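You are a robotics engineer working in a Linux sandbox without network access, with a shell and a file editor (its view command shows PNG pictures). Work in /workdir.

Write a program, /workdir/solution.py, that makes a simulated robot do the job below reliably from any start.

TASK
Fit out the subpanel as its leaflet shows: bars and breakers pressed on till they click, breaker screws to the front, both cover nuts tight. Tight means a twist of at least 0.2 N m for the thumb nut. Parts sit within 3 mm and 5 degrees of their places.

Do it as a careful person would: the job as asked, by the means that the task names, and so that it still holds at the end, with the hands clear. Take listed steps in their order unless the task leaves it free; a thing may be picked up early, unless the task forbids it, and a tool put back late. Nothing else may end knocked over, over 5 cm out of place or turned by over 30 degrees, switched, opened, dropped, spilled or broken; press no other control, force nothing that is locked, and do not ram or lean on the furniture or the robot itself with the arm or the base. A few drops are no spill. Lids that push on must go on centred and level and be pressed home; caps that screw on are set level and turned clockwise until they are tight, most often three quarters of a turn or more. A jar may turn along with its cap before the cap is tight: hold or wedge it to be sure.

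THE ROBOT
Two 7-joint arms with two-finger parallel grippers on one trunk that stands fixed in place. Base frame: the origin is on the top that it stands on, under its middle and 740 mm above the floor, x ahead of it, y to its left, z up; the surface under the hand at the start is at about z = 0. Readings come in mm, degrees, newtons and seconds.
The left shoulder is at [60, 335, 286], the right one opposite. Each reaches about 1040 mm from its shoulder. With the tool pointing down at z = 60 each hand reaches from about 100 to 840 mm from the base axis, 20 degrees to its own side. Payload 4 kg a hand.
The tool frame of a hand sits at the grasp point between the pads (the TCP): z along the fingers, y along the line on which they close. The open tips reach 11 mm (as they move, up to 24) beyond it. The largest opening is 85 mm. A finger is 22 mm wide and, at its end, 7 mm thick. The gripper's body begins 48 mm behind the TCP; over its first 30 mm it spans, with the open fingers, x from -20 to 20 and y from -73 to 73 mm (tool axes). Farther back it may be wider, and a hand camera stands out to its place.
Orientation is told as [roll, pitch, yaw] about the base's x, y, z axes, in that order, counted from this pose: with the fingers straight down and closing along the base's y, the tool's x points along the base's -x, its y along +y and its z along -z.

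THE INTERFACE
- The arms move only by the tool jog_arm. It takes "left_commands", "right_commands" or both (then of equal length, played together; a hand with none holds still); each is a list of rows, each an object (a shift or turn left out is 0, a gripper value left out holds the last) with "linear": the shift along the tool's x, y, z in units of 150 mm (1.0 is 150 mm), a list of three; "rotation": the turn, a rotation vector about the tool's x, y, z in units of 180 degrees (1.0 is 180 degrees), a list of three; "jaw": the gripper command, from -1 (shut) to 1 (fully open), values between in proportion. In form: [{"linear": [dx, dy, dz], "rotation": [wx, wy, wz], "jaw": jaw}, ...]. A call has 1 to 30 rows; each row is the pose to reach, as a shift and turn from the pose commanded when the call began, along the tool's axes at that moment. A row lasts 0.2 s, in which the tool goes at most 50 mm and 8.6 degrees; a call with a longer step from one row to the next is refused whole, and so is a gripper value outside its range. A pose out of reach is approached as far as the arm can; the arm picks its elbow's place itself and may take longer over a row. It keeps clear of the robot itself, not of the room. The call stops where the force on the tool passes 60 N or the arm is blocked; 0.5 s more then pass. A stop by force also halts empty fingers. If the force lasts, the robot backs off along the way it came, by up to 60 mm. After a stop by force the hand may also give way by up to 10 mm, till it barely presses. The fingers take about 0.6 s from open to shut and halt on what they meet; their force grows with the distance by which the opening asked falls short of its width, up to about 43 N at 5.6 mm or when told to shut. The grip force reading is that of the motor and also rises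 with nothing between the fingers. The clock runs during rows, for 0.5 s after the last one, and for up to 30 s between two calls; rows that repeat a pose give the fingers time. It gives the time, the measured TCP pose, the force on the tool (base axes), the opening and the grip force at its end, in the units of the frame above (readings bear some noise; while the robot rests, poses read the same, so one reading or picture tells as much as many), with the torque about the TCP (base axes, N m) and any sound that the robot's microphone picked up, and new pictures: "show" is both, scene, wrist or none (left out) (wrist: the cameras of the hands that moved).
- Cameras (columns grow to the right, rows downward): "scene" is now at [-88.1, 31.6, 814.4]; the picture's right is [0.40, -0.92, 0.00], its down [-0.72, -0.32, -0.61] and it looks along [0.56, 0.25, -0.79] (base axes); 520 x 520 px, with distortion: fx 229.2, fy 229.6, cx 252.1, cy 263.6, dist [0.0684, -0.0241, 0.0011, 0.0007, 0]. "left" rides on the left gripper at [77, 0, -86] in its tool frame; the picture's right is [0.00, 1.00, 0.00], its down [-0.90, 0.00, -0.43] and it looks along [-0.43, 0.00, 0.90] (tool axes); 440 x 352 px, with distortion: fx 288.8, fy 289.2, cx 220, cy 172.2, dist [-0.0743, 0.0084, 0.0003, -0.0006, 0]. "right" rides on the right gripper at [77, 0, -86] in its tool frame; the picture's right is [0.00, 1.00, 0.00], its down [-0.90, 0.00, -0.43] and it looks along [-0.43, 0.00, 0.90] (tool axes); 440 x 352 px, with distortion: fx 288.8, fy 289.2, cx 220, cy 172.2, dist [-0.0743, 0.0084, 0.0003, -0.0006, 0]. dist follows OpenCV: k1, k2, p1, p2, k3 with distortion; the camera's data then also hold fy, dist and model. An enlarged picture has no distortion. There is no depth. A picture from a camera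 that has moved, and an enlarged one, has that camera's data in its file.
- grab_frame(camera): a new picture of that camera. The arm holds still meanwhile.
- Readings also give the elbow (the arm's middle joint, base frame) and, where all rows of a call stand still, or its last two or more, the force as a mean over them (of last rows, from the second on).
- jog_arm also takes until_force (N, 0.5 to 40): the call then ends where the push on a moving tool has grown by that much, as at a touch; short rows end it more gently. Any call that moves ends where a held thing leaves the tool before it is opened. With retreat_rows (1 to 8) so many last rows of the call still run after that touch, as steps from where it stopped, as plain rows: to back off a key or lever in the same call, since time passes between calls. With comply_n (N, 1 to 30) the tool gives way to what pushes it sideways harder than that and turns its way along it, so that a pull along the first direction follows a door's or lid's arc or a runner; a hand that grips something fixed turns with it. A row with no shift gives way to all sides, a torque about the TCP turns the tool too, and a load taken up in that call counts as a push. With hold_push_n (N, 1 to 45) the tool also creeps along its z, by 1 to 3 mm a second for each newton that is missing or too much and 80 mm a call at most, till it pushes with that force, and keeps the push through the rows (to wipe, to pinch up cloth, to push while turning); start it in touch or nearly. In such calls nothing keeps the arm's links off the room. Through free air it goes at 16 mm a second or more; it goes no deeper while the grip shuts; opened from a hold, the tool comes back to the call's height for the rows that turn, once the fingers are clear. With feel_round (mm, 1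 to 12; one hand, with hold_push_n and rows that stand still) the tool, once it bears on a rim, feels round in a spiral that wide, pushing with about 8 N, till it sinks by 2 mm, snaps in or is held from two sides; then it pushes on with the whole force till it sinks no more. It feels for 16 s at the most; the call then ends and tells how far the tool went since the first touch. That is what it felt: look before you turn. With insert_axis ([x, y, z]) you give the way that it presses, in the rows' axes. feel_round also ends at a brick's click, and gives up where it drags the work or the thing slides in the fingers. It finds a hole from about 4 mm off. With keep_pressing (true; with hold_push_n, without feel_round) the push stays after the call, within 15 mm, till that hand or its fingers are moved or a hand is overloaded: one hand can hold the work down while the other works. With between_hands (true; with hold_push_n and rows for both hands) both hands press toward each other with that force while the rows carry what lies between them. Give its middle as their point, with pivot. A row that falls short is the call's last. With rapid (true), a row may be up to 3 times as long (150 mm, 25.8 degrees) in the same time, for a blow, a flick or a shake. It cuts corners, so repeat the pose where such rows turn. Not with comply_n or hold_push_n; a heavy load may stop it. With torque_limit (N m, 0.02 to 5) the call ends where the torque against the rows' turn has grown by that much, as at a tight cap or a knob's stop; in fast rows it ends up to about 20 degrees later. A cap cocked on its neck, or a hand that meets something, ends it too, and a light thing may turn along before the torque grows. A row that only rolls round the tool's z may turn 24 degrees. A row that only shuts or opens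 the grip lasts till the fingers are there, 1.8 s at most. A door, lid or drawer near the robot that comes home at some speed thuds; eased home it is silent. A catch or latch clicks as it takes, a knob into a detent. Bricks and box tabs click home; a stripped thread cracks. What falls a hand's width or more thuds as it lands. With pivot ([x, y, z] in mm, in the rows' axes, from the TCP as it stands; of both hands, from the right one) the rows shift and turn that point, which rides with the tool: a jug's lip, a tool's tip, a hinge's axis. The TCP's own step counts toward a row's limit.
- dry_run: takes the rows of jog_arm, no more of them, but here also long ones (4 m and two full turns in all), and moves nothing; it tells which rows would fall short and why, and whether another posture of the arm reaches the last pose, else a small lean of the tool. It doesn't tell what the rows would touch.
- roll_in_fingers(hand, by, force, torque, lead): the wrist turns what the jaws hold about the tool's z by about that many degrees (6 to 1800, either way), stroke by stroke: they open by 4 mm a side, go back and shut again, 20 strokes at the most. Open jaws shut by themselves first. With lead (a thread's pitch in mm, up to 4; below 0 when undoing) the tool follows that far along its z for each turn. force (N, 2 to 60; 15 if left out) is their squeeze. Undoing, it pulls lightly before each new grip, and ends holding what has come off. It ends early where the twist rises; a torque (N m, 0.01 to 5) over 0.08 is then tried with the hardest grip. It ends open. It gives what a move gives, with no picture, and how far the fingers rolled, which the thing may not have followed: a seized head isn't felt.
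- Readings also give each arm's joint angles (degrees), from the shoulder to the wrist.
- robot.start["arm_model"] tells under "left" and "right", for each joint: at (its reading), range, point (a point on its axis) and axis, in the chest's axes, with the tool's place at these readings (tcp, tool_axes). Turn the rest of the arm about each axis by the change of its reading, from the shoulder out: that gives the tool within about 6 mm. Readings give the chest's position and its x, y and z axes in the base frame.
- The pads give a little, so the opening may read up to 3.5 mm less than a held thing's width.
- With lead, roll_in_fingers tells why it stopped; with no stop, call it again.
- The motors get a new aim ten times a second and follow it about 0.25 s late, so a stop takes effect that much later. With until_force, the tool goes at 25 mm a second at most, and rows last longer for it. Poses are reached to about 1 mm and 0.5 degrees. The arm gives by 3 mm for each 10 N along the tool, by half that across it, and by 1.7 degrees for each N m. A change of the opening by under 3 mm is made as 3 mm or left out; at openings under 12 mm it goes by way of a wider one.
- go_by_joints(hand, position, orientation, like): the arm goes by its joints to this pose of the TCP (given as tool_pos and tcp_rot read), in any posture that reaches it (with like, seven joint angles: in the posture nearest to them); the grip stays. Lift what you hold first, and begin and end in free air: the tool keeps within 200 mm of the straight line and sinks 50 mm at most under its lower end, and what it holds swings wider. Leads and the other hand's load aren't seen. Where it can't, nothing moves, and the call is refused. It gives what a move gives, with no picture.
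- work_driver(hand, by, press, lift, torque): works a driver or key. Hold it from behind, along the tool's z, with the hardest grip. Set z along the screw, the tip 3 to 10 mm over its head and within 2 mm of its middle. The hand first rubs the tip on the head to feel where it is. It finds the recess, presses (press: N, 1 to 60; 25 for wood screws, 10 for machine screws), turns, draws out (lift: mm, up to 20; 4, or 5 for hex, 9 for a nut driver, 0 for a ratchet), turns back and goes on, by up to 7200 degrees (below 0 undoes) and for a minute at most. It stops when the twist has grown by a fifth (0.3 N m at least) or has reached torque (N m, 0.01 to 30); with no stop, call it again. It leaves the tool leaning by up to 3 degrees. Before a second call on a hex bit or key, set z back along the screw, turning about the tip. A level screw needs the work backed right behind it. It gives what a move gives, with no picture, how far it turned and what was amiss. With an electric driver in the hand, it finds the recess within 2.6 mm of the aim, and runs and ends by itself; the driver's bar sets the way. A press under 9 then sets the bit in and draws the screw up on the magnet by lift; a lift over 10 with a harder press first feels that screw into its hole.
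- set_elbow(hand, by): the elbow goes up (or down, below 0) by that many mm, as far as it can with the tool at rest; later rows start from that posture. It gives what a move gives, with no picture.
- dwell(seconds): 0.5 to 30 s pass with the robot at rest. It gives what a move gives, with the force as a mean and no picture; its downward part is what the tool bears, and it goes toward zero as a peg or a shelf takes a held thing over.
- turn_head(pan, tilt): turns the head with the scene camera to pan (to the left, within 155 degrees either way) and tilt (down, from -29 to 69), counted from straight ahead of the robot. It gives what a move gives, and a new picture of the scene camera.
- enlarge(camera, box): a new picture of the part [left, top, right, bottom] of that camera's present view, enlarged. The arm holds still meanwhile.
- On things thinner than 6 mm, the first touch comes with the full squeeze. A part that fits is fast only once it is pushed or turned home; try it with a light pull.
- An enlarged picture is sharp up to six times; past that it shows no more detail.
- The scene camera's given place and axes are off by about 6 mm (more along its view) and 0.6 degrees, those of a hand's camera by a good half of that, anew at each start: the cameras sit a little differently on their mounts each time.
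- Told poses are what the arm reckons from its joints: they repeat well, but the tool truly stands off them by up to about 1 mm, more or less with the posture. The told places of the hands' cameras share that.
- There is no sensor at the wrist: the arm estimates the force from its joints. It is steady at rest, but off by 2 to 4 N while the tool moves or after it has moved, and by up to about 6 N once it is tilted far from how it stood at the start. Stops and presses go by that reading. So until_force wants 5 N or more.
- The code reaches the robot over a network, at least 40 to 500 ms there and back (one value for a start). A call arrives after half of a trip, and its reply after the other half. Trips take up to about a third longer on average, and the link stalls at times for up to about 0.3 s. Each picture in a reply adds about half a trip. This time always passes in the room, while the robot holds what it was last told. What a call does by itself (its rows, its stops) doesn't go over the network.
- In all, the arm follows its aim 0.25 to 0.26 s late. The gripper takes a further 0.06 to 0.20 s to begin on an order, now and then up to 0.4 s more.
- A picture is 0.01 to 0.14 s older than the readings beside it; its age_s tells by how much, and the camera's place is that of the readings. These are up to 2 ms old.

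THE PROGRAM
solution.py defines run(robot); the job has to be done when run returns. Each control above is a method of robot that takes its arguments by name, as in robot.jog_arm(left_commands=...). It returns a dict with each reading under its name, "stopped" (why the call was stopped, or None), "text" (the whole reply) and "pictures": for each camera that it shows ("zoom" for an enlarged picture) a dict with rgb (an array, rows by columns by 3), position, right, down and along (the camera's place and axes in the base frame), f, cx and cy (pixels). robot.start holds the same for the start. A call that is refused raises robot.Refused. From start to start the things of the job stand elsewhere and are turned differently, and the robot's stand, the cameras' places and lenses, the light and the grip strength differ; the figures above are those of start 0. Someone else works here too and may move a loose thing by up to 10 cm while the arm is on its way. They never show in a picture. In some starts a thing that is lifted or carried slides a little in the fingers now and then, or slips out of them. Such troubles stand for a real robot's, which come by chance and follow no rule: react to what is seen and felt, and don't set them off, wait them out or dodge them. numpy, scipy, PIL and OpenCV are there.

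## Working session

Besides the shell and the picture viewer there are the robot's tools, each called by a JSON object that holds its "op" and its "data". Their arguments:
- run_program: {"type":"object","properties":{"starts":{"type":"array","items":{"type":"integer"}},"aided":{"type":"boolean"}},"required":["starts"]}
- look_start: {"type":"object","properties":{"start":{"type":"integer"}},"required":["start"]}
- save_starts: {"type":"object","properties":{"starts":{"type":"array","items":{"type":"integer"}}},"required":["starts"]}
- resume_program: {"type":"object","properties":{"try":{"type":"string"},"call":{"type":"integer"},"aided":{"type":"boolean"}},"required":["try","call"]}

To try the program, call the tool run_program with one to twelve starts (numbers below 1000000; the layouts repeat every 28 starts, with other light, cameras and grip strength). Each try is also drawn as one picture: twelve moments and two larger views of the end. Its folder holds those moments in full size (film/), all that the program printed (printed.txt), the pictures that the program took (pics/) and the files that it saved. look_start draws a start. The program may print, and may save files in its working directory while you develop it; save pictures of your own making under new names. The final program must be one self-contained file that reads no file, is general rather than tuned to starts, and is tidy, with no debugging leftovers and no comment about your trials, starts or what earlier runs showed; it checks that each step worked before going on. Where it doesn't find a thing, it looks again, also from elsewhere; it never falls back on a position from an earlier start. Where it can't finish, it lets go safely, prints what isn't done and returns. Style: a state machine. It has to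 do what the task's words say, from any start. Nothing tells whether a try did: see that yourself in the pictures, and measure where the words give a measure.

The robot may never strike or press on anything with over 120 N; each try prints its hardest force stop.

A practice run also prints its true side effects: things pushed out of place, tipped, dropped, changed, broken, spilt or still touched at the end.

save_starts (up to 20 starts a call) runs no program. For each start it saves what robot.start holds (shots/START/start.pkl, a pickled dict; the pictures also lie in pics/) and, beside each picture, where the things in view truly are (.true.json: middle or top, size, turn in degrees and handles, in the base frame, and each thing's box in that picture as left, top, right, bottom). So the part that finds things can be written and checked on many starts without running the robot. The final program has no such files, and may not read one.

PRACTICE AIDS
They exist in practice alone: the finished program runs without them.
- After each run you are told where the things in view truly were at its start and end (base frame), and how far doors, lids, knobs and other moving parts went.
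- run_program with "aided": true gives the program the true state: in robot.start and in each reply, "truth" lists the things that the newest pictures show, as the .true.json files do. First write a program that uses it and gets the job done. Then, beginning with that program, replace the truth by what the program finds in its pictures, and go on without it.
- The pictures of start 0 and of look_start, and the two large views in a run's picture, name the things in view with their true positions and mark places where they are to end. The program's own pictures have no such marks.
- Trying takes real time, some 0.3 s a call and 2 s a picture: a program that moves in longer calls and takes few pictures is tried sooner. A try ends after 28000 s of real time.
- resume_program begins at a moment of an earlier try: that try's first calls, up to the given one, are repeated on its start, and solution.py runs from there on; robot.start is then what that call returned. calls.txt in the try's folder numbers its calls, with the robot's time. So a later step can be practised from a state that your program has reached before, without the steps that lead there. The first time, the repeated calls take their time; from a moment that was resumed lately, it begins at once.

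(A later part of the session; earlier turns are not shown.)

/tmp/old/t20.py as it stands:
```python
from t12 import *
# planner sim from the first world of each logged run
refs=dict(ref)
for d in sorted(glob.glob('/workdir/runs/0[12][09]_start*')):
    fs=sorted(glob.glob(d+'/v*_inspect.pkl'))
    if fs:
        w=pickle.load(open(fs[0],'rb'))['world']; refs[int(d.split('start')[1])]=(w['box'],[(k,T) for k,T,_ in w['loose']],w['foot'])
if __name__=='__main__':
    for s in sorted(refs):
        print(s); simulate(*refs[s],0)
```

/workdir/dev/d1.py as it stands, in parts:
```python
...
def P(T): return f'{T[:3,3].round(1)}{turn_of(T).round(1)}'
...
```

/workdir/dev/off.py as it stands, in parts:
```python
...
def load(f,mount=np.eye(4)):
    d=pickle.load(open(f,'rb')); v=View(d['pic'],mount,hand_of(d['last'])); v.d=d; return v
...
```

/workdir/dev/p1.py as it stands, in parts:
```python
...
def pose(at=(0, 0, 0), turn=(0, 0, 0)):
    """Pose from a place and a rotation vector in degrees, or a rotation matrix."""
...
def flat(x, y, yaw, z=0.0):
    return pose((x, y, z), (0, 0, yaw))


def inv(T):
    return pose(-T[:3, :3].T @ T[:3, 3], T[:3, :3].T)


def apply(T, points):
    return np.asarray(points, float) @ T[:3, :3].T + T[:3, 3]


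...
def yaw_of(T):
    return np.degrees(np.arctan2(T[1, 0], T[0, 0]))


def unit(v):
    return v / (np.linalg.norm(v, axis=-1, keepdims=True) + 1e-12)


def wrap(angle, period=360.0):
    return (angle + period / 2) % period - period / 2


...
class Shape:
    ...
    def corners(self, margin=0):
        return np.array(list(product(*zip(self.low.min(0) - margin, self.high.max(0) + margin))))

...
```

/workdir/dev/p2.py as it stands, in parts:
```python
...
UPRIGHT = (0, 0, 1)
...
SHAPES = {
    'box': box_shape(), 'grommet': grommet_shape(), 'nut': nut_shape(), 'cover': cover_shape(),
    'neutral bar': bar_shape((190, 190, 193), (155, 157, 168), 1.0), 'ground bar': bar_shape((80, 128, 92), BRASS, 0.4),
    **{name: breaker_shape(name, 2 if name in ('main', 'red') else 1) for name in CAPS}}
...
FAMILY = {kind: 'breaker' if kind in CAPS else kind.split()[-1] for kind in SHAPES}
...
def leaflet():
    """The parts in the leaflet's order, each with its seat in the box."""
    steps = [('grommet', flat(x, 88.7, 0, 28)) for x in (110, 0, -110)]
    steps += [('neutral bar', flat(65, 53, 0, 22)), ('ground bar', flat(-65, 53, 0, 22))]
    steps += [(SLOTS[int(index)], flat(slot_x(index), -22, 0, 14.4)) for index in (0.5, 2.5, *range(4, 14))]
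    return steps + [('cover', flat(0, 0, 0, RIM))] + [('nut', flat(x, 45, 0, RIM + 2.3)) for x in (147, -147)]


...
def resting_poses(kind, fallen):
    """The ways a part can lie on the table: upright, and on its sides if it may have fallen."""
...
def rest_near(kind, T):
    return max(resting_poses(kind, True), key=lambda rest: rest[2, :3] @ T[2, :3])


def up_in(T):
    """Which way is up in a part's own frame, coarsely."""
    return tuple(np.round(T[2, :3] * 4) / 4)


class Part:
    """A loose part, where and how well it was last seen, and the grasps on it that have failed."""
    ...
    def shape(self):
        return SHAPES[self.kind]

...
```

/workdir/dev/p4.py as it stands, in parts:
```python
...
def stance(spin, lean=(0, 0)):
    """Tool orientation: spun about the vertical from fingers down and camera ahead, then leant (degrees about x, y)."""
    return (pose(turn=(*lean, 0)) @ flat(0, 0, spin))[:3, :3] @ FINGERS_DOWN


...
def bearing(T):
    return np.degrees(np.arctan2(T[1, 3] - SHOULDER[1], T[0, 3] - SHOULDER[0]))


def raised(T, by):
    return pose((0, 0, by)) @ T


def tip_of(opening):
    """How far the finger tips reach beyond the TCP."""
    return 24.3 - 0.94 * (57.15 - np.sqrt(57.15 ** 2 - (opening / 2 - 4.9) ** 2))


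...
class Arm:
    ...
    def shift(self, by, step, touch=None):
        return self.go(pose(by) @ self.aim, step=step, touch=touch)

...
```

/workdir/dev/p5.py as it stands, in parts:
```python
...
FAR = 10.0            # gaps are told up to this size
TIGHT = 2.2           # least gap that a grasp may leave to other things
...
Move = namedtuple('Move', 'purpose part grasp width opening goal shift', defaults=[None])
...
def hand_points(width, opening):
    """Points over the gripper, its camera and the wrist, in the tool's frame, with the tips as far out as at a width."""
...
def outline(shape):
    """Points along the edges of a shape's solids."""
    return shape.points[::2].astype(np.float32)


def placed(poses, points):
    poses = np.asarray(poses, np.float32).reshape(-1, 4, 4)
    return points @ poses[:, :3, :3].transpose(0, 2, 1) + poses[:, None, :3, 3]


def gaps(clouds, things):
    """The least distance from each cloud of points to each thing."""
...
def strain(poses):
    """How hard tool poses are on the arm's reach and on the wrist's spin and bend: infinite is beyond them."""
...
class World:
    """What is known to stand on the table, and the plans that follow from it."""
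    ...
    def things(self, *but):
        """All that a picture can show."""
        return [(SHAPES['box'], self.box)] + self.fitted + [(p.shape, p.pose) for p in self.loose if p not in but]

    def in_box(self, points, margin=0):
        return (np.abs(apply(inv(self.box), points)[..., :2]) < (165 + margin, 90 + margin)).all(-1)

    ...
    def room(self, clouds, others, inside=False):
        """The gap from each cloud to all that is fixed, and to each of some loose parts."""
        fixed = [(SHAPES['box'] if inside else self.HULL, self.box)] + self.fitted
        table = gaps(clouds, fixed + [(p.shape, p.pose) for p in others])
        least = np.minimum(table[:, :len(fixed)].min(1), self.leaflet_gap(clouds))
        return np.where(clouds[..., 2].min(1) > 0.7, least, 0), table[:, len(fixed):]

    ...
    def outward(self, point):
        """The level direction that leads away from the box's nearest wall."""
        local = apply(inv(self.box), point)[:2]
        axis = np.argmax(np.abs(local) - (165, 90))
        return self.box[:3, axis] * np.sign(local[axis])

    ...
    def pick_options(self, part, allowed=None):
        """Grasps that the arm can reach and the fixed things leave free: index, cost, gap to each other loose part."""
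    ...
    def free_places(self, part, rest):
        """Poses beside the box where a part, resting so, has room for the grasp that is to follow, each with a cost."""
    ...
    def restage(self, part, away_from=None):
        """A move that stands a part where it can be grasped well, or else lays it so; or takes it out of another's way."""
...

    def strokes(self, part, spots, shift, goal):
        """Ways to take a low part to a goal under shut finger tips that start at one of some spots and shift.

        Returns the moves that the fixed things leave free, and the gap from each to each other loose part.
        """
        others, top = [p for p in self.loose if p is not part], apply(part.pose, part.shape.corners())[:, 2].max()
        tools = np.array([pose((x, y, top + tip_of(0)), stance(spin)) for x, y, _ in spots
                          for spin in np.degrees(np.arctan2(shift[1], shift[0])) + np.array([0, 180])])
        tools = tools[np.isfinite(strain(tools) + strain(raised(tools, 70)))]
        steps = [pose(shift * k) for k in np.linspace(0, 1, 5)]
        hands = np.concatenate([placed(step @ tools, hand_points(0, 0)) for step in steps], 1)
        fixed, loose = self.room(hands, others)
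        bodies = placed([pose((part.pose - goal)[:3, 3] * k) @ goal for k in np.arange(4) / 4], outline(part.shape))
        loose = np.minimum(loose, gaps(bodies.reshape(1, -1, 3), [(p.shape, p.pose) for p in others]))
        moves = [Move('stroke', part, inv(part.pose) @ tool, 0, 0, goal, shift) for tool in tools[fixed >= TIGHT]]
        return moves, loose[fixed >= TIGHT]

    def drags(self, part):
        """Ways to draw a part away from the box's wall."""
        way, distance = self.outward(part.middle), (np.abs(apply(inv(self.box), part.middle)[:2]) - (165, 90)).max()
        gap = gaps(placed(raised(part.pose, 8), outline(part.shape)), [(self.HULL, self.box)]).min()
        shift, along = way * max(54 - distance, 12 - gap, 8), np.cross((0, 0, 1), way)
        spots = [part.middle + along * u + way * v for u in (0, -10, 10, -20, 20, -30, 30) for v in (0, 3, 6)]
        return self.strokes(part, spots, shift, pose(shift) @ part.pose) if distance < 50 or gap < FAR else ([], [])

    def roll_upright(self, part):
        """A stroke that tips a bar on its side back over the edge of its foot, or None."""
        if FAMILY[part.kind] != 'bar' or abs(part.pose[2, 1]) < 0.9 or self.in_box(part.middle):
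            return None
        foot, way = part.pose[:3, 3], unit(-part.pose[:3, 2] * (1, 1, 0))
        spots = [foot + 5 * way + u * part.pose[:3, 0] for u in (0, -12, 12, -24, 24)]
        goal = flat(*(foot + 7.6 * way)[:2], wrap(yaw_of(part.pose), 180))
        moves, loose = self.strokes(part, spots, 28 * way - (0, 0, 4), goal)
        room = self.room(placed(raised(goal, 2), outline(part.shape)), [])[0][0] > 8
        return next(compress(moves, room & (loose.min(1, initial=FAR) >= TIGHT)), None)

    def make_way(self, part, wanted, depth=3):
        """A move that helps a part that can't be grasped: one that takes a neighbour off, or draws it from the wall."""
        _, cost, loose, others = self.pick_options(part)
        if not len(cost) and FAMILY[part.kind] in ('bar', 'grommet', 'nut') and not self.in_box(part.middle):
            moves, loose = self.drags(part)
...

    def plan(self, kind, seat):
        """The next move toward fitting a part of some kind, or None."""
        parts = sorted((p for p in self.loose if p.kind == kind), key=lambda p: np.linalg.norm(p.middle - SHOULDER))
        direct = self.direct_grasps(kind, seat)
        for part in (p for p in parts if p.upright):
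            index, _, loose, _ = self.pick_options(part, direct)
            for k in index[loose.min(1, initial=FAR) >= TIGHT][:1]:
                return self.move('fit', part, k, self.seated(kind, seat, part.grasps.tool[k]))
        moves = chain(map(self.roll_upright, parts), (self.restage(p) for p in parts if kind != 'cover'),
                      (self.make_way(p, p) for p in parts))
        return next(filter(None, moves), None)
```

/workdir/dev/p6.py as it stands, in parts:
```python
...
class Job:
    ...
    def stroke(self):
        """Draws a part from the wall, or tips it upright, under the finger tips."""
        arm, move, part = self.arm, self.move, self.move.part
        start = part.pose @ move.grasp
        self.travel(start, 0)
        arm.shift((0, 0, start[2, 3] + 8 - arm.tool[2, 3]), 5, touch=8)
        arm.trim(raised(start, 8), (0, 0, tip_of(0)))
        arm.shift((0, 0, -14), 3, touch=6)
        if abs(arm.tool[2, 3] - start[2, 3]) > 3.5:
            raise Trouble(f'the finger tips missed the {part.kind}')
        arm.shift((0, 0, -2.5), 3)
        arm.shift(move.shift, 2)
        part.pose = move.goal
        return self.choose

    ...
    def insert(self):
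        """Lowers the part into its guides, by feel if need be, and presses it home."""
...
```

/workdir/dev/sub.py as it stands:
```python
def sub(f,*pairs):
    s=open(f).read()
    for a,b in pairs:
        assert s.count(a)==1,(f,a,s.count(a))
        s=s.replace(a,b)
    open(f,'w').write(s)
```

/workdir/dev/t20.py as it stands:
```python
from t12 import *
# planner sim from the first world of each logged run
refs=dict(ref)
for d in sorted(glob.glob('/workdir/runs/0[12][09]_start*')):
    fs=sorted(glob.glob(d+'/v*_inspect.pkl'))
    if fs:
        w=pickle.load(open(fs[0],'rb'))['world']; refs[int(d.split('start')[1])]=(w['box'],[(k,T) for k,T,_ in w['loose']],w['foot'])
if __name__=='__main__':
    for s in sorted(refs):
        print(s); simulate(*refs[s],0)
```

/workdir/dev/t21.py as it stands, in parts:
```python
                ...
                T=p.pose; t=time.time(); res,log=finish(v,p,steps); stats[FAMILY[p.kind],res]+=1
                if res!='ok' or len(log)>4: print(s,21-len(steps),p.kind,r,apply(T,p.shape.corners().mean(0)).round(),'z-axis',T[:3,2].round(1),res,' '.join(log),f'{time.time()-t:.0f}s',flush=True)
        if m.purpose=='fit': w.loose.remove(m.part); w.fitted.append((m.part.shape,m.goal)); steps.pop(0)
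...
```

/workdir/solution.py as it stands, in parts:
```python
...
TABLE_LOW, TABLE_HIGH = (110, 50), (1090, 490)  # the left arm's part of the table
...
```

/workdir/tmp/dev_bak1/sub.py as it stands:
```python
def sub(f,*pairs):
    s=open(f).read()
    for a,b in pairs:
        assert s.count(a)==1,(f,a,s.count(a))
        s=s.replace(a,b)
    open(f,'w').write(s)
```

```bash
cd /workdir/dev; python - <<'E'
from sub import sub
s=open('p5.py').read()
a=s.index('    def strokes('); b=s.index('    def plan(')
s=s[:a]+'''    def strokes(self, part, spots, shift, goal):
        """Ways to take a part to a goal under shut finger tips that bear on one of some spots and shift.

        Returns the moves that the fixed things leave free, and the gap from each to each other loose part.
        """
        others, top = [p for p in self.loose if p is not part], apply(part.pose, part.shape.points)[:, 2].max()
        heading = np.degrees(np.arctan2(shift[1], shift[0]))
        hands = [pose(turn=stance(heading + spin)) for spin in (0, 180)]
        hands += [flat(0, 0, bearing(part.pose) + turn) @ pose(turn=stance(0, (0, -tilt))) @ pose((11, 0, 0))
                  for tilt in (25, 40, 50, 58, 66) for turn in (0, -20, 20) if shift[2] == 0]
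        tools = np.array([pose((x, y, top)) @ hand @ pose((0, 0, -tip_of(0))) for hand in hands for x, y, _ in spots])
        tools = tools[np.isfinite(strain(tools) + strain(raised(tools, 70)) + strain(pose(shift) @ tools))][:60]
        steps = np.linspace(0, 1, int(np.linalg.norm(shift) / 7) + 2)
        fixed, loose = self.room(np.hstack([placed(pose(shift * k) @ tools, hand_points(0, 0)) for k in steps]), others)
        bodies = placed([pose((part.pose - goal)[:3, 3] * k) @ goal for k in steps[:-2]], outline(part.shape))
        loose = np.minimum(loose, 2 * gaps(bodies.reshape(1, -1, 3), [(p.shape, p.pose) for p in others]))
        free = (fixed >= TIGHT) & (self.room(placed(raised(goal, 2), outline(part.shape)), [])[0][0] > 5)
        return [Move('stroke', part, inv(part.pose) @ tool, 0, 0, goal, shift) for tool in tools[free]], loose[free]

    def drags(self, part):
        """Ways to draw a part away from the box's wall, or else nearer to the robot."""
        way, distance = self.outward(part.middle), (np.abs(apply(inv(self.box), part.middle)[:2]) - (165, 90)).max()
        gap = gaps(placed(raised(part.pose, 8), outline(part.shape)), [(self.HULL, self.box)]).min()
        shifts, middle = [way * max(54 - distance, 12 - gap, 8)], apply(part.pose, part.shape.corners().mean(0) * (1, 1, 0.7))
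        offsets = [way * v + np.cross(UPRIGHT, way) * u for u in (0, -10, 10, -20, 20, -30, 30) for v in (0, 3, 6)]
        if distance > 50 and gap >= FAR:
            way = -flat(0, 0, bearing(part.pose))[:3, 0]
            shifts, offsets = [apply(flat(0, 0, turn), 50 * way) for turn in (0, -35, 35, -70, 70)], [0 * way, 10 * way, 20 * way]
        top = apply(part.pose, part.shape.points)[:, 2].max()
        spots = [spot for spot in middle + offsets if gaps(np.array([[(*spot[:2], top)]]), [(part.shape, part.pose)]).min() < FAR]
        options = [self.strokes(part, spots, shift, pose(shift) @ part.pose) for shift in shifts if spots]
        moves = [move for moves, _ in options for move in moves]
        return moves, np.vstack([loose for _, loose in options] + [np.zeros((0, len(self.loose) - 1))])

    def roll_upright(self, part):
        """A stroke that tips a bar on its side back over the edge of its foot, or None."""
        if FAMILY[part.kind] != 'bar' or part.pose[2, 1] < 0.9 or self.in_box(part.middle):
            return None
        edge, way = apply(part.pose, (0, 7.6, 0)), unit(-part.pose[:3, 2] * (1, 1, 0))
        rocking = 1.7 * (edge[2] - 15.2)  # how far the edge travels till a bar that rests on its screws lies flat
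        spots = [edge + 7.5 * way + u * part.pose[:3, 0] for u in (0, -12, 12, -24, 24)]
        goal = flat(*(edge + (rocking + 5) * way)[:2], wrap(yaw_of(part.pose), 180))
        moves, loose = self.strokes(part, spots, (22 + rocking) * way - (0, 0, edge[2] - 8.2), goal)
        return next(compress(moves, loose.min(1, initial=FAR) >= TIGHT), None)

    def make_way(self, part, wanted, depth=3):
        """A move that helps a part that can't be grasped: one that takes a neighbour off, or draws it to a better place."""
        _, cost, loose, others = self.pick_options(part)
        drags, swept = self.drags(part) if part.kind != 'cover' and not self.in_box(part.middle) else ([], loose[:0])
        drag = next(compress(drags, swept.min(1, initial=FAR) >= TIGHT), None)
        if not len(cost):
            cost, loose = np.arange(len(drags)) / 20, swept
            if drag:
                return drag
        blocked = loose < TIGHT
        for pattern in list(dict.fromkeys(map(tuple, blocked[np.argsort(cost + 10 * blocked.sum(1))])))[:4]:
            for blocker in (p for p, in_way in zip(others, pattern) if in_way and p.kind != 'cover' and p is not wanted):
                move = self.restage(blocker, wanted) or (depth > 1 and self.make_way(blocker, wanted, depth - 1))
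                if move:
                    return move
        return drag

'''+s[b:]
open('p5.py','w').write(s)
sub('p6.py',('''        """Draws a part from the wall, or tips it upright, under the finger tips."""''','''        """Draws a part along the table, or tips it upright, under the finger tips."""'''),
('''        arm.shift((0, 0, -14), 3, touch=6)
        if abs(arm.tool[2, 3] - start[2, 3]) > 3.5:
''','''        top = apply(part.pose, part.shape.points)[:, 2].max()
        if not arm.shift((0, 0, -12 - top / 3), 3, touch=6) or arm.tool[2, 3] > start[2, 3] + 5:
'''),
("        arm.shift(move.shift, 2)\n","        arm.shift(move.shift, 2.5)\n"))
E
cat > t25.py <<'E'
from t20 import *
# planner sim with dominoes: the picked part and up to two neighbours fall (on a copy of the world)
rng=np.random.default_rng(int(sys.argv[1])); stats=Counter()
def clone(w):
    v=World(w.box); v.leaflet_foot=w.leaflet_foot; v.fitted=list(w.fitted); v.loose=[Part(p.kind,p.pose) for p in w.loose]; return v
def finish(w,fell,steps):
    log=[]
    for kind,seat in steps:
        if all(p.upright for p in w.loose): break
        for n in range(14):
            m=w.plan(kind,seat)
            if m is None: pickle.dump((w.box,[(p.kind,p.pose) for p in w.loose],w.leaflet_foot,21-len(leaflet())+len(w.fitted)),open(f'/tmp/np_{sys.argv[1]}_{sum(stats.values())}.pkl','wb')); return 'NOPLAN',log+[kind]
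            if m.purpose!='fit' or m.part in fell: log.append(('*' if m.part in fell else '')+m.purpose[:3]+('^' if up_in(m.goal)==UPRIGHT else '_'))
            if m.purpose=='fit':
                w.loose.remove(m.part); w.fitted.append((m.part.shape,m.goal)); break
            m.part.pose=m.goal
        else: return 'LOOP',log
        if n>6: stats['long']+=1
    return 'ok',log
def fall(v,p):
    T0=p.pose; rests=resting_poses(p.kind,True)[1:]
    for _ in range(60):
        r=rng.integers(len(rests)) if FAMILY[p.kind]!='breaker' or rng.random()<.15 else rng.integers(2)
        p.pose=flat(*(T0[:2,3]+rng.normal(0,25,2)),yaw_of(T0)+rng.normal(0,25))@rests[r]
        f,l=v.room(placed(raised(p.pose,2),p.shape.points.astype(np.float32)),[q for q in v.loose if q is not p])
        if min(f.min(),l.min(initial=9))>.3 and not v.in_box(p.middle,5) and p.middle[0]<1065 and p.middle[1]<470: return True
    p.pose=T0
if __name__=='__main__':
  for s in map(int,sys.argv[2:]):
    box,parts,foot=refs[s]; w=World(box); w.leaflet_foot=foot; w.loose=[Part(k,T) for k,T in parts]; steps=leaflet()
    while steps:
        kind,seat=steps[0]; m=w.plan(kind,seat)
        if m.purpose!='stroke' and m.part.kind!='cover' and rng.random()<(0.6 if m.part.pose[0,3]>930 or 'bar' in m.part.kind else .15):
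            v=clone(w); p=v.loose[w.loose.index(m.part)]; fell=[p] if fall(v,p) else []
            for q in sorted(v.loose,key=lambda q:np.linalg.norm(q.middle-p.middle))[1:3]:
                if fell and FAMILY[q.kind]=='breaker' and np.linalg.norm(q.middle-p.middle)<80 and rng.random()<.5 and fall(v,q): fell.append(q)
            if fell:
                where=[(q.kind,*q.middle.round()[:2].tolist()) for q in fell]; t=time.time(); res,log=finish(v,fell,steps); stats[FAMILY[p.kind],res]+=1
                if res!='ok' or any('str' in l for l in log): print(s,21-len(steps),sum(stats.values())-1,where,res,' '.join(log),f'{time.time()-t:.0f}s',flush=True)
        if m.purpose=='fit': w.loose.remove(m.part); w.fitted.append((m.part.shape,m.goal)); steps.pop(0)
        else: m.part.pose=m.goal
  print(stats)
E
(timeout 560 python t25.py 1 0 2 6 7 > /tmp/a0 2>&1 &  timeout 560 python t20.py > /tmp/a1 2>&1; wait); cat /tmp/a0 /tmp/a1
```

```text
Traceback (most recent call last):
  File "/workdir/dev/t25.py", line 38, in <module>
    where=[(q.kind,*q.middle.round()[:2].tolist()) for q in fell]; t=time.time(); res,log=finish(v,fell,steps); stats[FAMILY[p.kind],res]+=1
                                                                                          ~~~~~~^^^^^^^^^^^^^^
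  File "/workdir/dev/t25.py", line 11, in finish
    m=w.plan(kind,seat)
  File "/workdir/dev/p5.py", line 451, in plan
    return next(filter(None, moves), None)
  File "/workdir/dev/p5.py", line 449, in <genexpr>
    moves = chain(map(self.roll_upright, parts), (self.restage(p) for p in parts if kind != 'cover'),
                                                  ~~~~~~~~~~~~^^^
  File "/workdir/dev/p5.py", line 360, in restage
    index, _, loose, _ = self.pick_options(part)
                         ~~~~~~~~~~~~~~~~~^^^^^^
  File "/workdir/dev/p5.py", line 307, in pick_options
    table, others = part.grasps, [p for p in self.loose if p is not part]
                    ^^^^^^^^^^^
  File "/workdir/dev/p2.py", line 163, in grasps
    return grasps(self.kind, up_in(self.pose))
  File "/workdir/dev/p5.py", line 85, in grasps
    cost, tool, width, play, direct = (np.array(column) for column in zip(*sorted(rows, key=lambda row: row[0])))
    ^^^^^^^^^^^^^^^^^^^^^^^^^^^^^^^
ValueError: not enough values to unpack (expected 5, got 0)
0
   0.6s set down grommet     at [608. 325.] yaw  166 w32/46 spin -104 lean [-15.   4.] tcp [ -0. -14.  28.] -> [602. 421.] yaw   -0 spin   90
   0.6s set down neutral bar at [466. 355.] yaw -176 w9/23 spin    4 lean [0. 0.] tcp [ 0.  0. 40.] -> [494. 367.] yaw   45 spin -135
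   0.5s set down ground bar  at [620. 372.] yaw  175 w15/29 spin   -5 lean [-0.  0.] tcp [ 0.  0. 27.] -> [620. 367.] yaw  -45 spin  135
   0.3s set down white       at [977. 159.] yaw   -4 w44/58 spin   -4 lean [ -4. -50.] tcp [-8.  0. 66.] -> [728. 402.] yaw  -45 spin  -45
   0.4s set down yellow      at [726. 324.] yaw    2 w44/58 spin    2 lean [0. 0.] tcp [ 6.  0. 65.] -> [728. 366.] yaw   -0 spin   -0
   0.3s set down blue        at [921. 103.] yaw  -31 w44/58 spin  -31 lean [-20. -35.] tcp [-8.  0. 67.] -> [727. 330.] yaw   45 spin   45
   0.3s set down blue        at [978. 264.] yaw  -28 w44/58 spin  -28 lean [-24. -44.] tcp [-10.   0.  66.] -> [728. 402.] yaw  -45 spin  -45
   0.3s set down yellow      at [983. 388.] yaw   16 w44/58 spin   16 lean [ 14. -48.] tcp [-8.  0. 66.] -> [728. 402.] yaw  -45 spin  -45
   moves 28 worst 1.4
1
   0.3s stroke   neutral bar at [432. 328.] yaw   -2 w0/0 spin   90 lean [-0.  0.] tcp [ 0.  0. 47.] -> [433. 360.] yaw   -2 spin   90
   0.3s set down ground bar  at [607. 342.] yaw    5 w9/23 spin    5 lean [-0.  0.] tcp [ 0.  0. 40.] -> [603. 367.] yaw   -0 spin   -0
   0.3s set down white       at [962. 111.] yaw   29 w48/62 spin    6 lean [  5. -50.] tcp [-9.  4. 66.] -> [729. 349.] yaw  -45 spin  -68
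   0.3s set down blue        at [975. 271.] yaw  -28 w44/58 spin  -28 lean [-24. -44.] tcp [-10.   0.  66.] -> [729. 385.] yaw  -45 spin  -45
   0.3s set down yellow      at [1033.  304.] yaw    6 w44/58 spin    6 lean [  6. -55.] tcp [-11.   0.  65.] -> [729. 421.] yaw  -45 spin  -45
   moves 25 worst 0.3
2
   0.4s set down neutral bar at [488. 327.] yaw  164 w9/17 spin  -16 lean [-2. -5.] tcp [37. -0. 41.] -> [441. 385.] yaw  -45 spin  135
   0.3s set down ground bar  at [616. 350.] yaw  173 w9/23 spin   -7 lean [ -1. -10.] tcp [ 3. -0. 41.] -> [621. 367.] yaw  -45 spin  135
   0.3s set down white       at [1022.  227.] yaw   15 w44/58 spin   15 lean [ 15. -58.] tcp [-11.   0.  64.] -> [729. 420.] yaw  -45 spin  -45
   0.3s set down blue        at [953. 123.] yaw    1 w44/58 spin    1 lean [  1. -50.] tcp [-8.  0. 66.] -> [729. 384.] yaw  -45 spin  -45
   0.3s set down blue        at [1012.  133.] yaw   29 w48/62 spin    7 lean [  7. -60.] tcp [-10.   4.  64.] -> [729. 348.] yaw  -45 spin  -68
   0.3s set down yellow      at [1001.  388.] yaw   -6 w44/58 spin   -6 lean [ -5. -50.] tcp [-10.   0.  66.] -> [729. 402.] yaw  -45 spin  -45
   0.6s set down nut         at [394. 324.] yaw   -0 w26/40 spin  -90 lean [-10.   0.] tcp [ 0.  3. 28.] -> [405. 385.] yaw   -0 spin  -90
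   moves 27 worst 0.6
3
   0.5s set down grommet     at [547. 427.] yaw  169 w13/27 spin  -11 lean [-0.  0.] tcp [ 0.  0. 35.] -> [549. 422.] yaw  -45 spin  135
   0.5s set down grommet     at [670. 433.] yaw  162 w13/27 spin  -18 lean [-0.  0.] tcp [ 0.  0. 35.] -> [675. 422.] yaw  -45 spin  135
   0.3s set down ground bar  at [612. 333.] yaw  174 w9/17 spin   -6 lean [-0. -5.] tcp [10. -0. 41.] -> [621. 368.] yaw   45 spin -135
   0.3s set down white       at [973. 122.] yaw  -15 w44/58 spin  -15 lean [-13. -48.] tcp [-8.  0. 66.] -> [729. 386.] yaw  -45 spin  -45
   0.3s set down blue        at [894. 105.] yaw   12 w44/58 spin   12 lean [  8. -39.] tcp [-8.  0. 67.] -> [729. 332.] yaw   45 spin   45
   0.3s set down blue        at [973. 257.] yaw  -14 w44/58 spin  -14 lean [-11. -44.] tcp [-7.  0. 67.] -> [729. 368.] yaw  -45 spin  -45
   0.3s set down yellow      at [959. 417.] yaw   -1 w44/58 spin   -1 lean [ -0. -40.] tcp [-8.  0. 67.] -> [729. 368.] yaw   45 spin   45
   moves 27 worst 0.5
4
   0.5s set down grommet     at [637. 404.] yaw  154 w13/27 spin  -26 lean [-0. -0.] tcp [ 0.  0. 35.] -> [637. 405.] yaw  -45 spin  135
   0.3s set down neutral bar at [463. 334.] yaw   12 w9/17 spin   12 lean [-2. 10.] tcp [ 3.  0. 41.] -> [475. 368.] yaw    0 spin    0
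   0.4s set down ground bar  at [597. 330.] yaw  166 w9/17 spin  -14 lean [ -4. -15.] tcp [40. -0. 42.] -> [601. 387.] yaw  -45 spin  135
   0.3s set down white       at [978. 101.] yaw  -15 w44/58 spin  -15 lean [-13. -48.] tcp [-10.   0.  66.] -> [727. 405.] yaw  -45 spin  -45
   0.3s set down blue        at [958. 197.] yaw   14 w44/58 spin   14 lean [ 12. -48.] tcp [-8.  0. 66.] -> [727. 405.] yaw  -45 spin  -45
   0.3s set down yellow      at [1011.  387.] yaw  -24 w44/58 spin  -24 lean [-24. -55.] tcp [-11.   0.  64.] -> [727. 423.] yaw  -45 spin  -45
   moves 26 worst 0.5
6
   0.5s set down grommet     at [686. 391.] yaw  173 w13/27 spin   -7 lean [ 0. -0.] tcp [ 0.  0. 35.] -> [693. 384.] yaw  -46 spin  134
   0.3s set down white       at [1002.  166.] yaw   19 w48/62 spin   -4 lean [ -4. -55.] tcp [-9.  4. 65.] -> [729. 348.] yaw  -46 spin  -68
   0.3s set down blue        at [950. 181.] yaw   -1 w44/58 spin   -1 lean [ -0. -40.] tcp [-8.  0. 67.] -> [728. 330.] yaw   44 spin   45
   0.3s set down blue        at [1005.  266.] yaw   17 w44/58 spin   17 lean [ 17. -53.] tcp [-11.   0.  65.] -> [729. 420.] yaw  -46 spin  -46
   0.3s set down yellow      at [956. 376.] yaw   24 w44/58 spin   24 lean [ 19. -41.] tcp [-7.  0. 67.] -> [729. 366.] yaw  -46 spin  -46
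   1.2s set down nut         at [502. 320.] yaw    0 w26/40 spin  -90 lean [-10.  -0.] tcp [ 0.  9. 28.] -> [513. 386.] yaw   -1 spin  -91
   moves 26 worst 1.2
7
   0.3s set down ground bar  at [639. 350.] yaw   20 w9/23 spin   20 lean [-2.  5.] tcp [ 1.  0. 41.] -> [621. 368.] yaw   -0 spin   -0
   0.3s set down white       at [964. 142.] yaw    4 w44/58 spin    4 lean [  4. -50.] tcp [-8.  0. 66.] -> [729. 385.] yaw  -45 spin  -45
   0.3s set down blue        at [1001.  245.] yaw  -16 w44/58 spin  -16 lean [-14. -48.] tcp [-10.   0.  66.] -> [729. 385.] yaw  -45 spin  -45
   moves 23 worst 0.3
8
   0.3s stroke   neutral bar at [466. 330.] yaw   -3 w0/0 spin   89 lean [0. 0.] tcp [-0. -0. 47.] -> [466. 361.] yaw   -3 spin   89
   0.5s stroke   ground bar  at [595. 324.] yaw  166 w0/0 spin   89 lean [-0.  0.] tcp [-0.  0. 47.] -> [596. 360.] yaw  166 spin   89
   0.3s set down ground bar  at [596. 360.] yaw  166 w15/29 spin  -14 lean [ -2. -10.] tcp [ 3. -0. 28.] -> [603. 369.] yaw   44 spin -136
   0.3s set down white       at [1006.  256.] yaw   -7 w44/58 spin   -7 lean [ -6. -50.] tcp [-12.   0.  66.] -> [729. 385.] yaw  -46 spin  -45
   0.3s set down blue        at [956. 278.] yaw    5 w44/58 spin    5 lean [  4. -40.] tcp [-8.  0. 67.] -> [729. 367.] yaw   44 spin   44
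   0.3s set down yellow      at [1007.  373.] yaw  -22 w44/58 spin  -22 lean [-23. -56.] tcp [-9.  0. 64.] -> [729. 421.] yaw  -46 spin  -45
   moves 26 worst 0.5
9
   0.3s stroke   neutral bar at [460. 326.] yaw   -3 w0/0 spin   90 lean [-0.  0.] tcp [-0.  0. 47.] -> [460. 359.] yaw   -3 spin   90
   0.3s set down ground bar  at [604. 340.] yaw    9 w9/17 spin    9 lean [-0.  0.] tcp [ 0.  0. 40.] -> [602. 368.] yaw   -0 spin   -0
   0.2s set down white       at [1019.  200.] yaw   19 w48/62 spin   -4 lean [ -4. -55.] tcp [-9.  4. 65.] -> [728. 368.] yaw  -45 spin  -68
   0.3s set down blue        at [924. 149.] yaw   -1 w44/58 spin   -1 lean [ -1. -40.] tcp [-8.  0. 67.] -> [728. 332.] yaw   45 spin   45
   0.3s set down blue        at [958. 262.] yaw    5 w44/58 spin    5 lean [  3. -40.] tcp [-8.  0. 67.] -> [728. 350.] yaw   45 spin   45
   0.3s set down yellow      at [970. 373.] yaw  -14 w44/58 spin  -14 lean [-11. -44.] tcp [-7.  0. 67.] -> [728. 368.] yaw  -45 spin  -45
   moves 26 worst 0.3
11
   0.5s set down grommet     at [644. 334.] yaw    7 w32/46 spin  -83 lean [ 0. -0.] tcp [ 0.  2. 34.] -> [657. 422.] yaw   -0 spin  -90
   0.7s set down ground bar  at [586. 371.] yaw    0 w15/29 spin    0 lean [ 0. -0.] tcp [ 0.  0. 27.] -> [657. 422.] yaw   -0 spin   -0
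   0.8s set down nut         at [441. 367.] yaw    2 w26/40 spin   62 lean [-0.  0.] tcp [ 0.  0. 26.] -> [405. 422.] yaw   -0 spin   60
   0.5s stroke   neutral bar at [497. 320.] yaw    7 w0/0 spin   90 lean [ 0. -0.] tcp [ 0.  0. 47.] -> [497. 359.] yaw    7 spin   90
   0.2s set down white       at [1017.  230.] yaw  -17 w44/58 spin  -17 lean [-16. -53.] tcp [-7.  0. 65.] -> [693. 422.] yaw  -45 spin  -45
   0.3s set down yellow      at [1010.  400.] yaw    0 w44/58 spin    0 lean [  0. -50.] tcp [-10.   0.  66.] -> [693. 422.] yaw  -45 spin  -45
   moves 26 worst 0.8
13
   0.5s stroke   ground bar  at [564. 316.] yaw    3 w0/0 spin   90 lean [ 0. -0.] tcp [20.  2. 47.] -> [564. 359.] yaw    3 spin   90
   0.3s set down white       at [1012.  242.] yaw   -9 w44/58 spin   -9 lean [ -8. -49.] tcp [-10.   0.  66.] -> [727. 385.] yaw  -45 spin  -45
   0.3s set down blue        at [903. 136.] yaw   28 w44/58 spin   28 lean [ 21. -40.] tcp [-7.  0. 67.] -> [727. 367.] yaw  -45 spin  -45
   0.2s set down blue        at [963. 244.] yaw    2 w44/58 spin    2 lean [  2. -45.] tcp [-7.  0. 67.] -> [727. 367.] yaw  -45 spin  -45
   0.3s set down yellow      at [993. 340.] yaw    1 w44/58 spin    1 lean [  1. -50.] tcp [-8.  0. 66.] -> [727. 403.] yaw  -45 spin  -45
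   moves 25 worst 0.5
18
   0.3s set down neutral bar at [390. 323.] yaw   21 w9/23 spin   21 lean [ 0. -0.] tcp [-36.   0.  40.] -> [385. 404.] yaw   -0 spin   -0
   0.3s set down ground bar  at [576. 337.] yaw    4 w9/17 spin    4 lean [-0.  5.] tcp [ 1.  0. 41.] -> [601. 368.] yaw   -0 spin   -0
   0.3s set down white       at [962. 144.] yaw  -26 w44/58 spin  -26 lean [-22. -45.] tcp [-8.  0. 66.] -> [727. 404.] yaw  -45 spin  -45
   0.3s set down yellow      at [735. 313.] yaw   -7 w44/58 spin   -7 lean [ 0. -0.] tcp [ 4.  0. 65.] -> [727. 368.] yaw   -0 spin   -0
   0.3s set down blue        at [988. 239.] yaw   17 w44/58 spin   17 lean [ 16. -53.] tcp [-9.  0. 65.] -> [727. 422.] yaw  -45 spin  -45
   0.3s set down yellow      at [975. 400.] yaw   -7 w44/58 spin   -7 lean [ -5. -45.] tcp [-7.  0. 67.] -> [727. 368.] yaw  -45 spin  -45
   moves 26 worst 0.3
19
   0.8s set down grommet     at [633. 314.] yaw   -7 w32/46 spin  -97 lean [-15.   2.] tcp [ 0. 16. 28.] -> [675. 384.] yaw   -0 spin  -90
   0.2s set down white       at [1014.  242.] yaw  -15 w44/58 spin  -15 lean [-13. -48.] tcp [-10.   0.  66.] -> [729. 402.] yaw  -45 spin  -45
   0.2s set down blue        at [976. 143.] yaw  -28 w44/58 spin  -28 lean [-23. -44.] tcp [-10.   0.  66.] -> [729. 384.] yaw  -45 spin  -45
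   0.3s set down yellow      at [1010.  391.] yaw   -7 w44/58 spin   -7 lean [ -7. -55.] tcp [-9.  0. 65.] -> [729. 420.] yaw  -45 spin  -45
   1.2s set down nut         at [564. 323.] yaw   -0 w26/40 spin  -90 lean [-5.  0.] tcp [ 0.  7. 27.] -> [567. 385.] yaw   -0 spin  -90
   moves 25 worst 1.2
```

```bash
cd /workdir/dev; python - <<'E'
from sub import sub
sub('p5.py',('''    cost, tool, width, play, direct = (np.array(column) for column in zip(*sorted(rows, key=lambda row: row[0])))
''','''    rows = sorted(rows, key=lambda row: row[0]) or [(np.inf, np.eye(4), 0, 0, False)]
    cost, tool, width, play, direct = (np.array(column) for column in zip(*rows))
'''))
E
(timeout 570 python t25.py 1 0 2 6 7 > /tmp/a0 2>&1 &  timeout 570 python t25.py 2 1 3 4 8 > /tmp/a1 2>&1; wait); cat /tmp/a0 /tmp/a1
```

```text
0 4 1 [('neutral bar', 473.0, 356.0)] ok set^ *str_ set^ *str_ *str^ *fit^ 2s
0 4 2 [('neutral bar', 482.0, 382.0)] ok *set_ *set_ *str^ *fit^ 1s
0 5 3 [('ground bar', 601.0, 366.0)] ok *str^ *set^ *fit^ 0s
0 5 4 [('ground bar', 615.0, 356.0)] ok *str^ *fit^ 0s
2 4 10 [('neutral bar', 477.0, 346.0)] ok *set_ *str^ *fit^ 1s
2 4 11 [('neutral bar', 411.0, 407.0)] ok *str^ *fit^ 0s
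2 5 12 [('ground bar', 627.0, 362.0)] ok *set_ *str^ *fit^ 0s
2 5 13 [('ground bar', 619.0, 360.0)] ok *str^ *fit^ 0s
2 15 15 [('blue', 984.0, 169.0)] ok *str_ *set^ *fit^ 1s
6 4 17 [('neutral bar', 436.0, 380.0)] NOPLAN *str_ *str_ set^ neutral bar 1s
7 5 24 [('ground bar', 631.0, 368.0)] ok *str^ *fit^ 0s
7 5 25 [('ground bar', 604.0, 354.0)] ok *str^ *fit^ 0s
Counter({('breaker', 'ok'): 16, ('bar', 'ok'): 10, ('nut', 'ok'): 3, ('grommet', 'ok'): 2, ('bar', 'NOPLAN'): 1})
1 4 0 [('neutral bar', 461.0, 352.0)] ok *str^ *fit^ 0s
1 5 1 [('ground bar', 593.0, 366.0)] ok *str^ *fit^ 0s
1 5 2 [('ground bar', 614.0, 364.0)] ok *str^ *fit^ 0s
3 4 4 [('neutral bar', 416.0, 373.0)] NOPLAN set^ neutral bar 1s
3 5 5 [('ground bar', 643.0, 335.0)] ok *str_ *set_ *str^ *fit^ 1s
3 5 6 [('ground bar', 628.0, 360.0)] ok *str^ *fit^ 0s
4 5 11 [('ground bar', 576.0, 428.0)] ok *str^ *fit^ 0s
4 12 12 [('white', 1011.0, 81.0)] ok set^ *str_ *set_ *set^ *fit^ 2s
8 4 17 [('neutral bar', 469.0, 362.0)] ok *str^ *set^ *fit^ 0s
8 5 18 [('ground bar', 571.0, 426.0)] ok *str^ *fit^ 0s
8 10 20 [('white', 954.0, 393.0), ('yellow', 1054.0, 394.0)] ok *set_ *set^ *fit^ set^ set^ *str_ *str_ *set^ *fit^ 2s
8 16 22 [('yellow', 994.0, 372.0)] ok *str_ set^ *set_ *set^ *fit^ 1s
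Counter({('breaker', 'ok'): 11, ('bar', 'ok'): 8, ('nut', 'ok'): 2, ('grommet', 'ok'): 2, ('bar', 'NOPLAN'): 1})
```

```bash
cd /workdir/dev; ls /tmp/np_*; cat > t26.py <<'E'
from t20 import *
def draw(w,k=1.2):
    im=np.full((int(480*k),int(950*k),3),120,np.uint8); P=lambda p:np.int32((p[:,:2]*(1,-1)+(-150,500))*k)
    for s,T in w.things():
        for i in np.argsort([apply(T,(l+h)/2)[2] for l,h in zip(s.low,s.high)]):
            cv2.fillConvexPoly(im,cv2.convexHull(P(apply(T,list(product(*zip(s.low[i],s.high[i])))))),tuple(map(int,s.colour[i][::-1])))
    return im
ims=[]
for f in sys.argv[1:]:
    box,parts,foot,n=pickle.load(open(f,'rb')); w=World(box); w.leaflet_foot=foot; w.loose=[Part(*p) for p in parts]; st=leaflet()
    w.fitted=[(SHAPES[k],box@s) for k,s in st[:n]]; kind,seat=st[n]; ims.append(draw(w))
    for p in w.loose:
        if p.kind==kind:
            i,c,l,o=w.pick_options(p); d,sw=w.drags(p)
            print(f,kind,p.middle,p.pose[:3,2],'options',len(i),'free',(l.min(1,initial=9)>=TIGHT).sum(),'drags',len(d),(sw.min(1,initial=9)>=TIGHT).sum(),'places',len(w.free_places(p,rest_near(kind,p.pose))[0]),w.plan(kind,seat) is not None)
cv2.imwrite('/workdir/tmp/m.png',np.vstack(ims))
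E
python t26.py /tmp/np_*
```

```text
/tmp/np_1_17.pkl
/tmp/np_2_4.pkl
/tmp/np_1_17.pkl ground bar [594.3  356.09  11.31] [0. 0. 1.] options 419 free 418 drags 83 83 places 206 True
/tmp/np_2_4.pkl ground bar [612.42 333.28  11.39] [ 0. -0.  1.] options 12 free 12 drags 42 42 places 189 True
```

View /workdir/tmp/m.png

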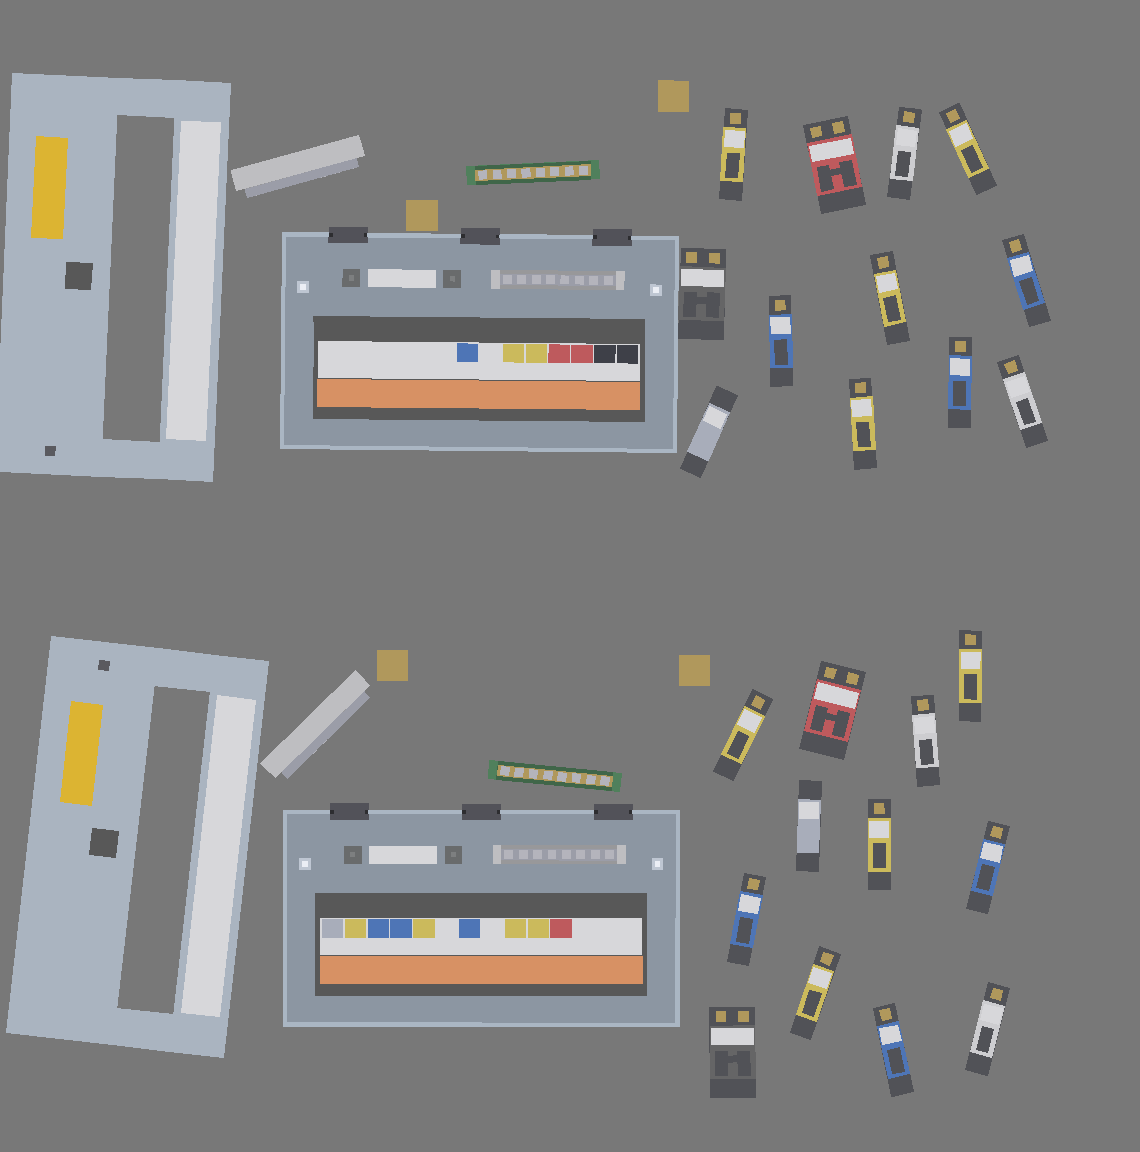

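```bash
cd /workdir/dev; python - <<'E'
from sub import sub
s=open('p5.py').read()
a=s.index('    def drags('); b=s.index('    def roll_upright(')
s=s[:a]+'''    def drags(self, part):
        """Ways to draw a part straight off the box's wall, or else toward the open ground before the box."""
        top, middle = apply(part.pose, part.shape.points)[:, 2].max(), apply(part.pose, part.shape.corners().mean(0) * (1, 1, 0.7))
        out, home = self.outward(middle), unit((apply(self.box, (0, 170, 0)) - middle) * (1, 1, 0))
        distance = (np.abs(apply(inv(self.box), middle)[:2]) - (165, 90)).max()
        gap = gaps(placed(raised(part.pose, 8), outline(part.shape)), [(self.HULL, self.box)]).min()
        ways = [(apply(flat(0, 0, turn), 50 * home), [0 * home, 10 * home, 20 * home]) for turn in (0, -35, 35, -70, 70)]
        if distance < 50 or gap < FAR:
            offsets = [out * v + np.cross(UPRIGHT, out) * u for u in (0, -10, 10, -20, 20, -30, 30) for v in (0, 3, 6)]
            ways.insert(0, (out * max(54 - distance, 12 - gap, 8), offsets))
        moves, loose = [], np.zeros((0, len(self.loose) - 1))
        for shift, offsets in ways:
            spots = (middle + offsets) * (1, 1, 0) + (0, 0, top)
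            spots = spots[gaps(spots[:, None], [(part.shape, part.pose)])[:, 0] < FAR]
            if len(spots) and (middle + shift)[1] < TABLE_HIGH[1] - 50:
                more, swept = self.strokes(part, spots, shift, pose(shift) @ part.pose)
                moves, loose = moves + more, np.vstack([loose, swept])
        return moves, loose

'''+s[b:]
open('p5.py','w').write(s)
sub('p5.py',("""        others, top = [p for p in self.loose if p is not part], apply(part.pose, part.shape.points)[:, 2].max()
        heading = np.degrees(np.arctan2(shift[1], shift[0]))
""","""        others, heading = [p for p in self.loose if p is not part], np.degrees(np.arctan2(shift[1], shift[0]))
"""),("[pose((x, y, top)) @ hand @ pose((0, 0, -tip_of(0))) for hand in hands for x, y, _ in spots]","[pose(spot) @ hand @ pose((0, 0, -tip_of(0))) for hand in hands for spot in spots]"))
E
sed -i 's/kind,seat=st\[n\]/n-=1; w.fitted=w.fitted[:n]; kind,seat=st[n]/' t26.py; python t26.py /tmp/np_*; rm /tmp/np_*; sed -i 's/21-len(leaflet())+len(w.fitted)/len(w.fitted)+1/' t25.py
(timeout 570 python t25.py 3 0 1 2 3 4 6 7 8 9 11 13 18 19 > /tmp/a0 2>&1 &  timeout 570 python t25.py 4 0 1 2 3 4 6 7 8 9 11 13 18 19 > /tmp/a1 2>&1; wait); cat /tmp/a0 /tmp/a1 | grep -v "ok .str^ .fit^"
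```

```text
/tmp/np_1_17.pkl neutral bar [399.43 359.78   7.78] [ 0.25 -0.91 -0.33] options 0 free 0 drags 15 15 places 0 True
/tmp/np_2_4.pkl neutral bar [415.76 373.38   7.79] [ 0.66 -0.67 -0.33] options 0 free 0 drags 12 0 places 0 True
2 4 13 [('neutral bar', 509.0, 328.0)] ok *str_ *str^ *set^ *fit^ 1s
6 12 33 [('white', 1022.0, 150.0)] ok set^ *str_ set^ *set_ *set^ *fit^ 2s
6 20 38 [('nut', 517.0, 326.0)] ok *str_ *set^ *fit^ 1s
7 15 41 [('blue', 1037.0, 257.0)] ok set^ *str_ *set^ *fit^ 1s
8 16 52 [('yellow', 1002.0, 390.0)] ok *str_ *set_ *set^ *fit^ 1s
9 12 57 [('white', 1007.0, 157.0)] ok set^ *str_ set^ set^ *set_ *set^ *fit^ 2s
11 4 62 [('neutral bar', 553.0, 334.0)] ok set^ *str^ *fit^ 1s
11 4 63 [('neutral bar', 531.0, 404.0)] ok *set_ *str^ *fit^ 0s
13 4 71 [('neutral bar', 470.0, 393.0)] ok *set_ *str^ *fit^ 0s
19 3 85 [('grommet', 674.0, 328.0)] ok *str_ *set_ *set^ *fit^ 3s
Counter({('breaker', 'ok'): 55, ('bar', 'ok'): 17, ('grommet', 'ok'): 10, ('nut', 'ok'): 9})
0 4 1 [('neutral bar', 500.0, 406.0)] ok *str_ *str^ *fit^ 0s
2 4 11 [('neutral bar', 491.0, 343.0)] LOOP *str_ *str_ *str_ *str_ *str_ *str_ *str_ *str_ *str_ *str_ *str_ *str_ *str_ *str_ 3s
2 4 12 [('neutral bar', 445.0, 416.0)] ok *set_ *str^ *fit^ 1s
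2 12 15 [('white', 1042.0, 209.0)] ok set^ *str_ *str_ set^ set^ *set_ *set^ *fit^ 3s
2 16 16 [('yellow', 1025.0, 385.0)] ok *str_ *set^ *fit^ 1s
4 4 22 [('neutral bar', 449.0, 366.0)] ok *str_ *str^ *fit^ 0s
4 4 23 [('neutral bar', 429.0, 390.0)] ok *set_ *str^ *fit^ 0s
6 14 34 [('blue', 952.0, 158.0)] ok set^ *str_ *set^ *fit^ 1s
6 15 35 [('blue', 1003.0, 271.0)] ok *str_ set^ *set_ *set^ *fit^ 1s
7 15 43 [('blue', 1027.0, 262.0)] ok set^ *str_ *set_ *set^ *fit^ 1s
8 5 45 [('ground bar', 571.0, 361.0)] ok *set_ *str^ *fit^ 1s
8 6 47 [('main', 818.0, 169.0), ('yellow', 870.0, 109.0)] ok *set_ *set^ *fit^ set^ set^ set^ *str_ *set_ *set^ *fit^ 4s
9 12 57 [('white', 1038.0, 224.0)] ok set^ set^ *str_ set^ *str_ set^ *str_ *str_ *set_ *set^ *fit^ 4s
11 3 60 [('grommet', 682.0, 449.0), ('blank', 730.0, 387.0)] ok *set_ *set^ *fit^ str^ set^ set^ set^ *set_ *set^ *fit^ 5s
13 4 67 [('neutral bar', 482.0, 384.0)] ok *set_ *str^ *fit^ 0s
18 12 77 [('white', 1016.0, 156.0)] ok *str_ *set_ *set^ *fit^ 1s
19 4 81 [('neutral bar', 434.0, 373.0)] ok *str_ *str_ *str^ *set^ *fit^ 1s
Counter({('breaker', 'ok'): 47, ('bar', 'ok'): 26, ('nut', 'ok'): 6, ('grommet', 'ok'): 4, 'long': 2, ('bar', 'LOOP'): 1})
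```

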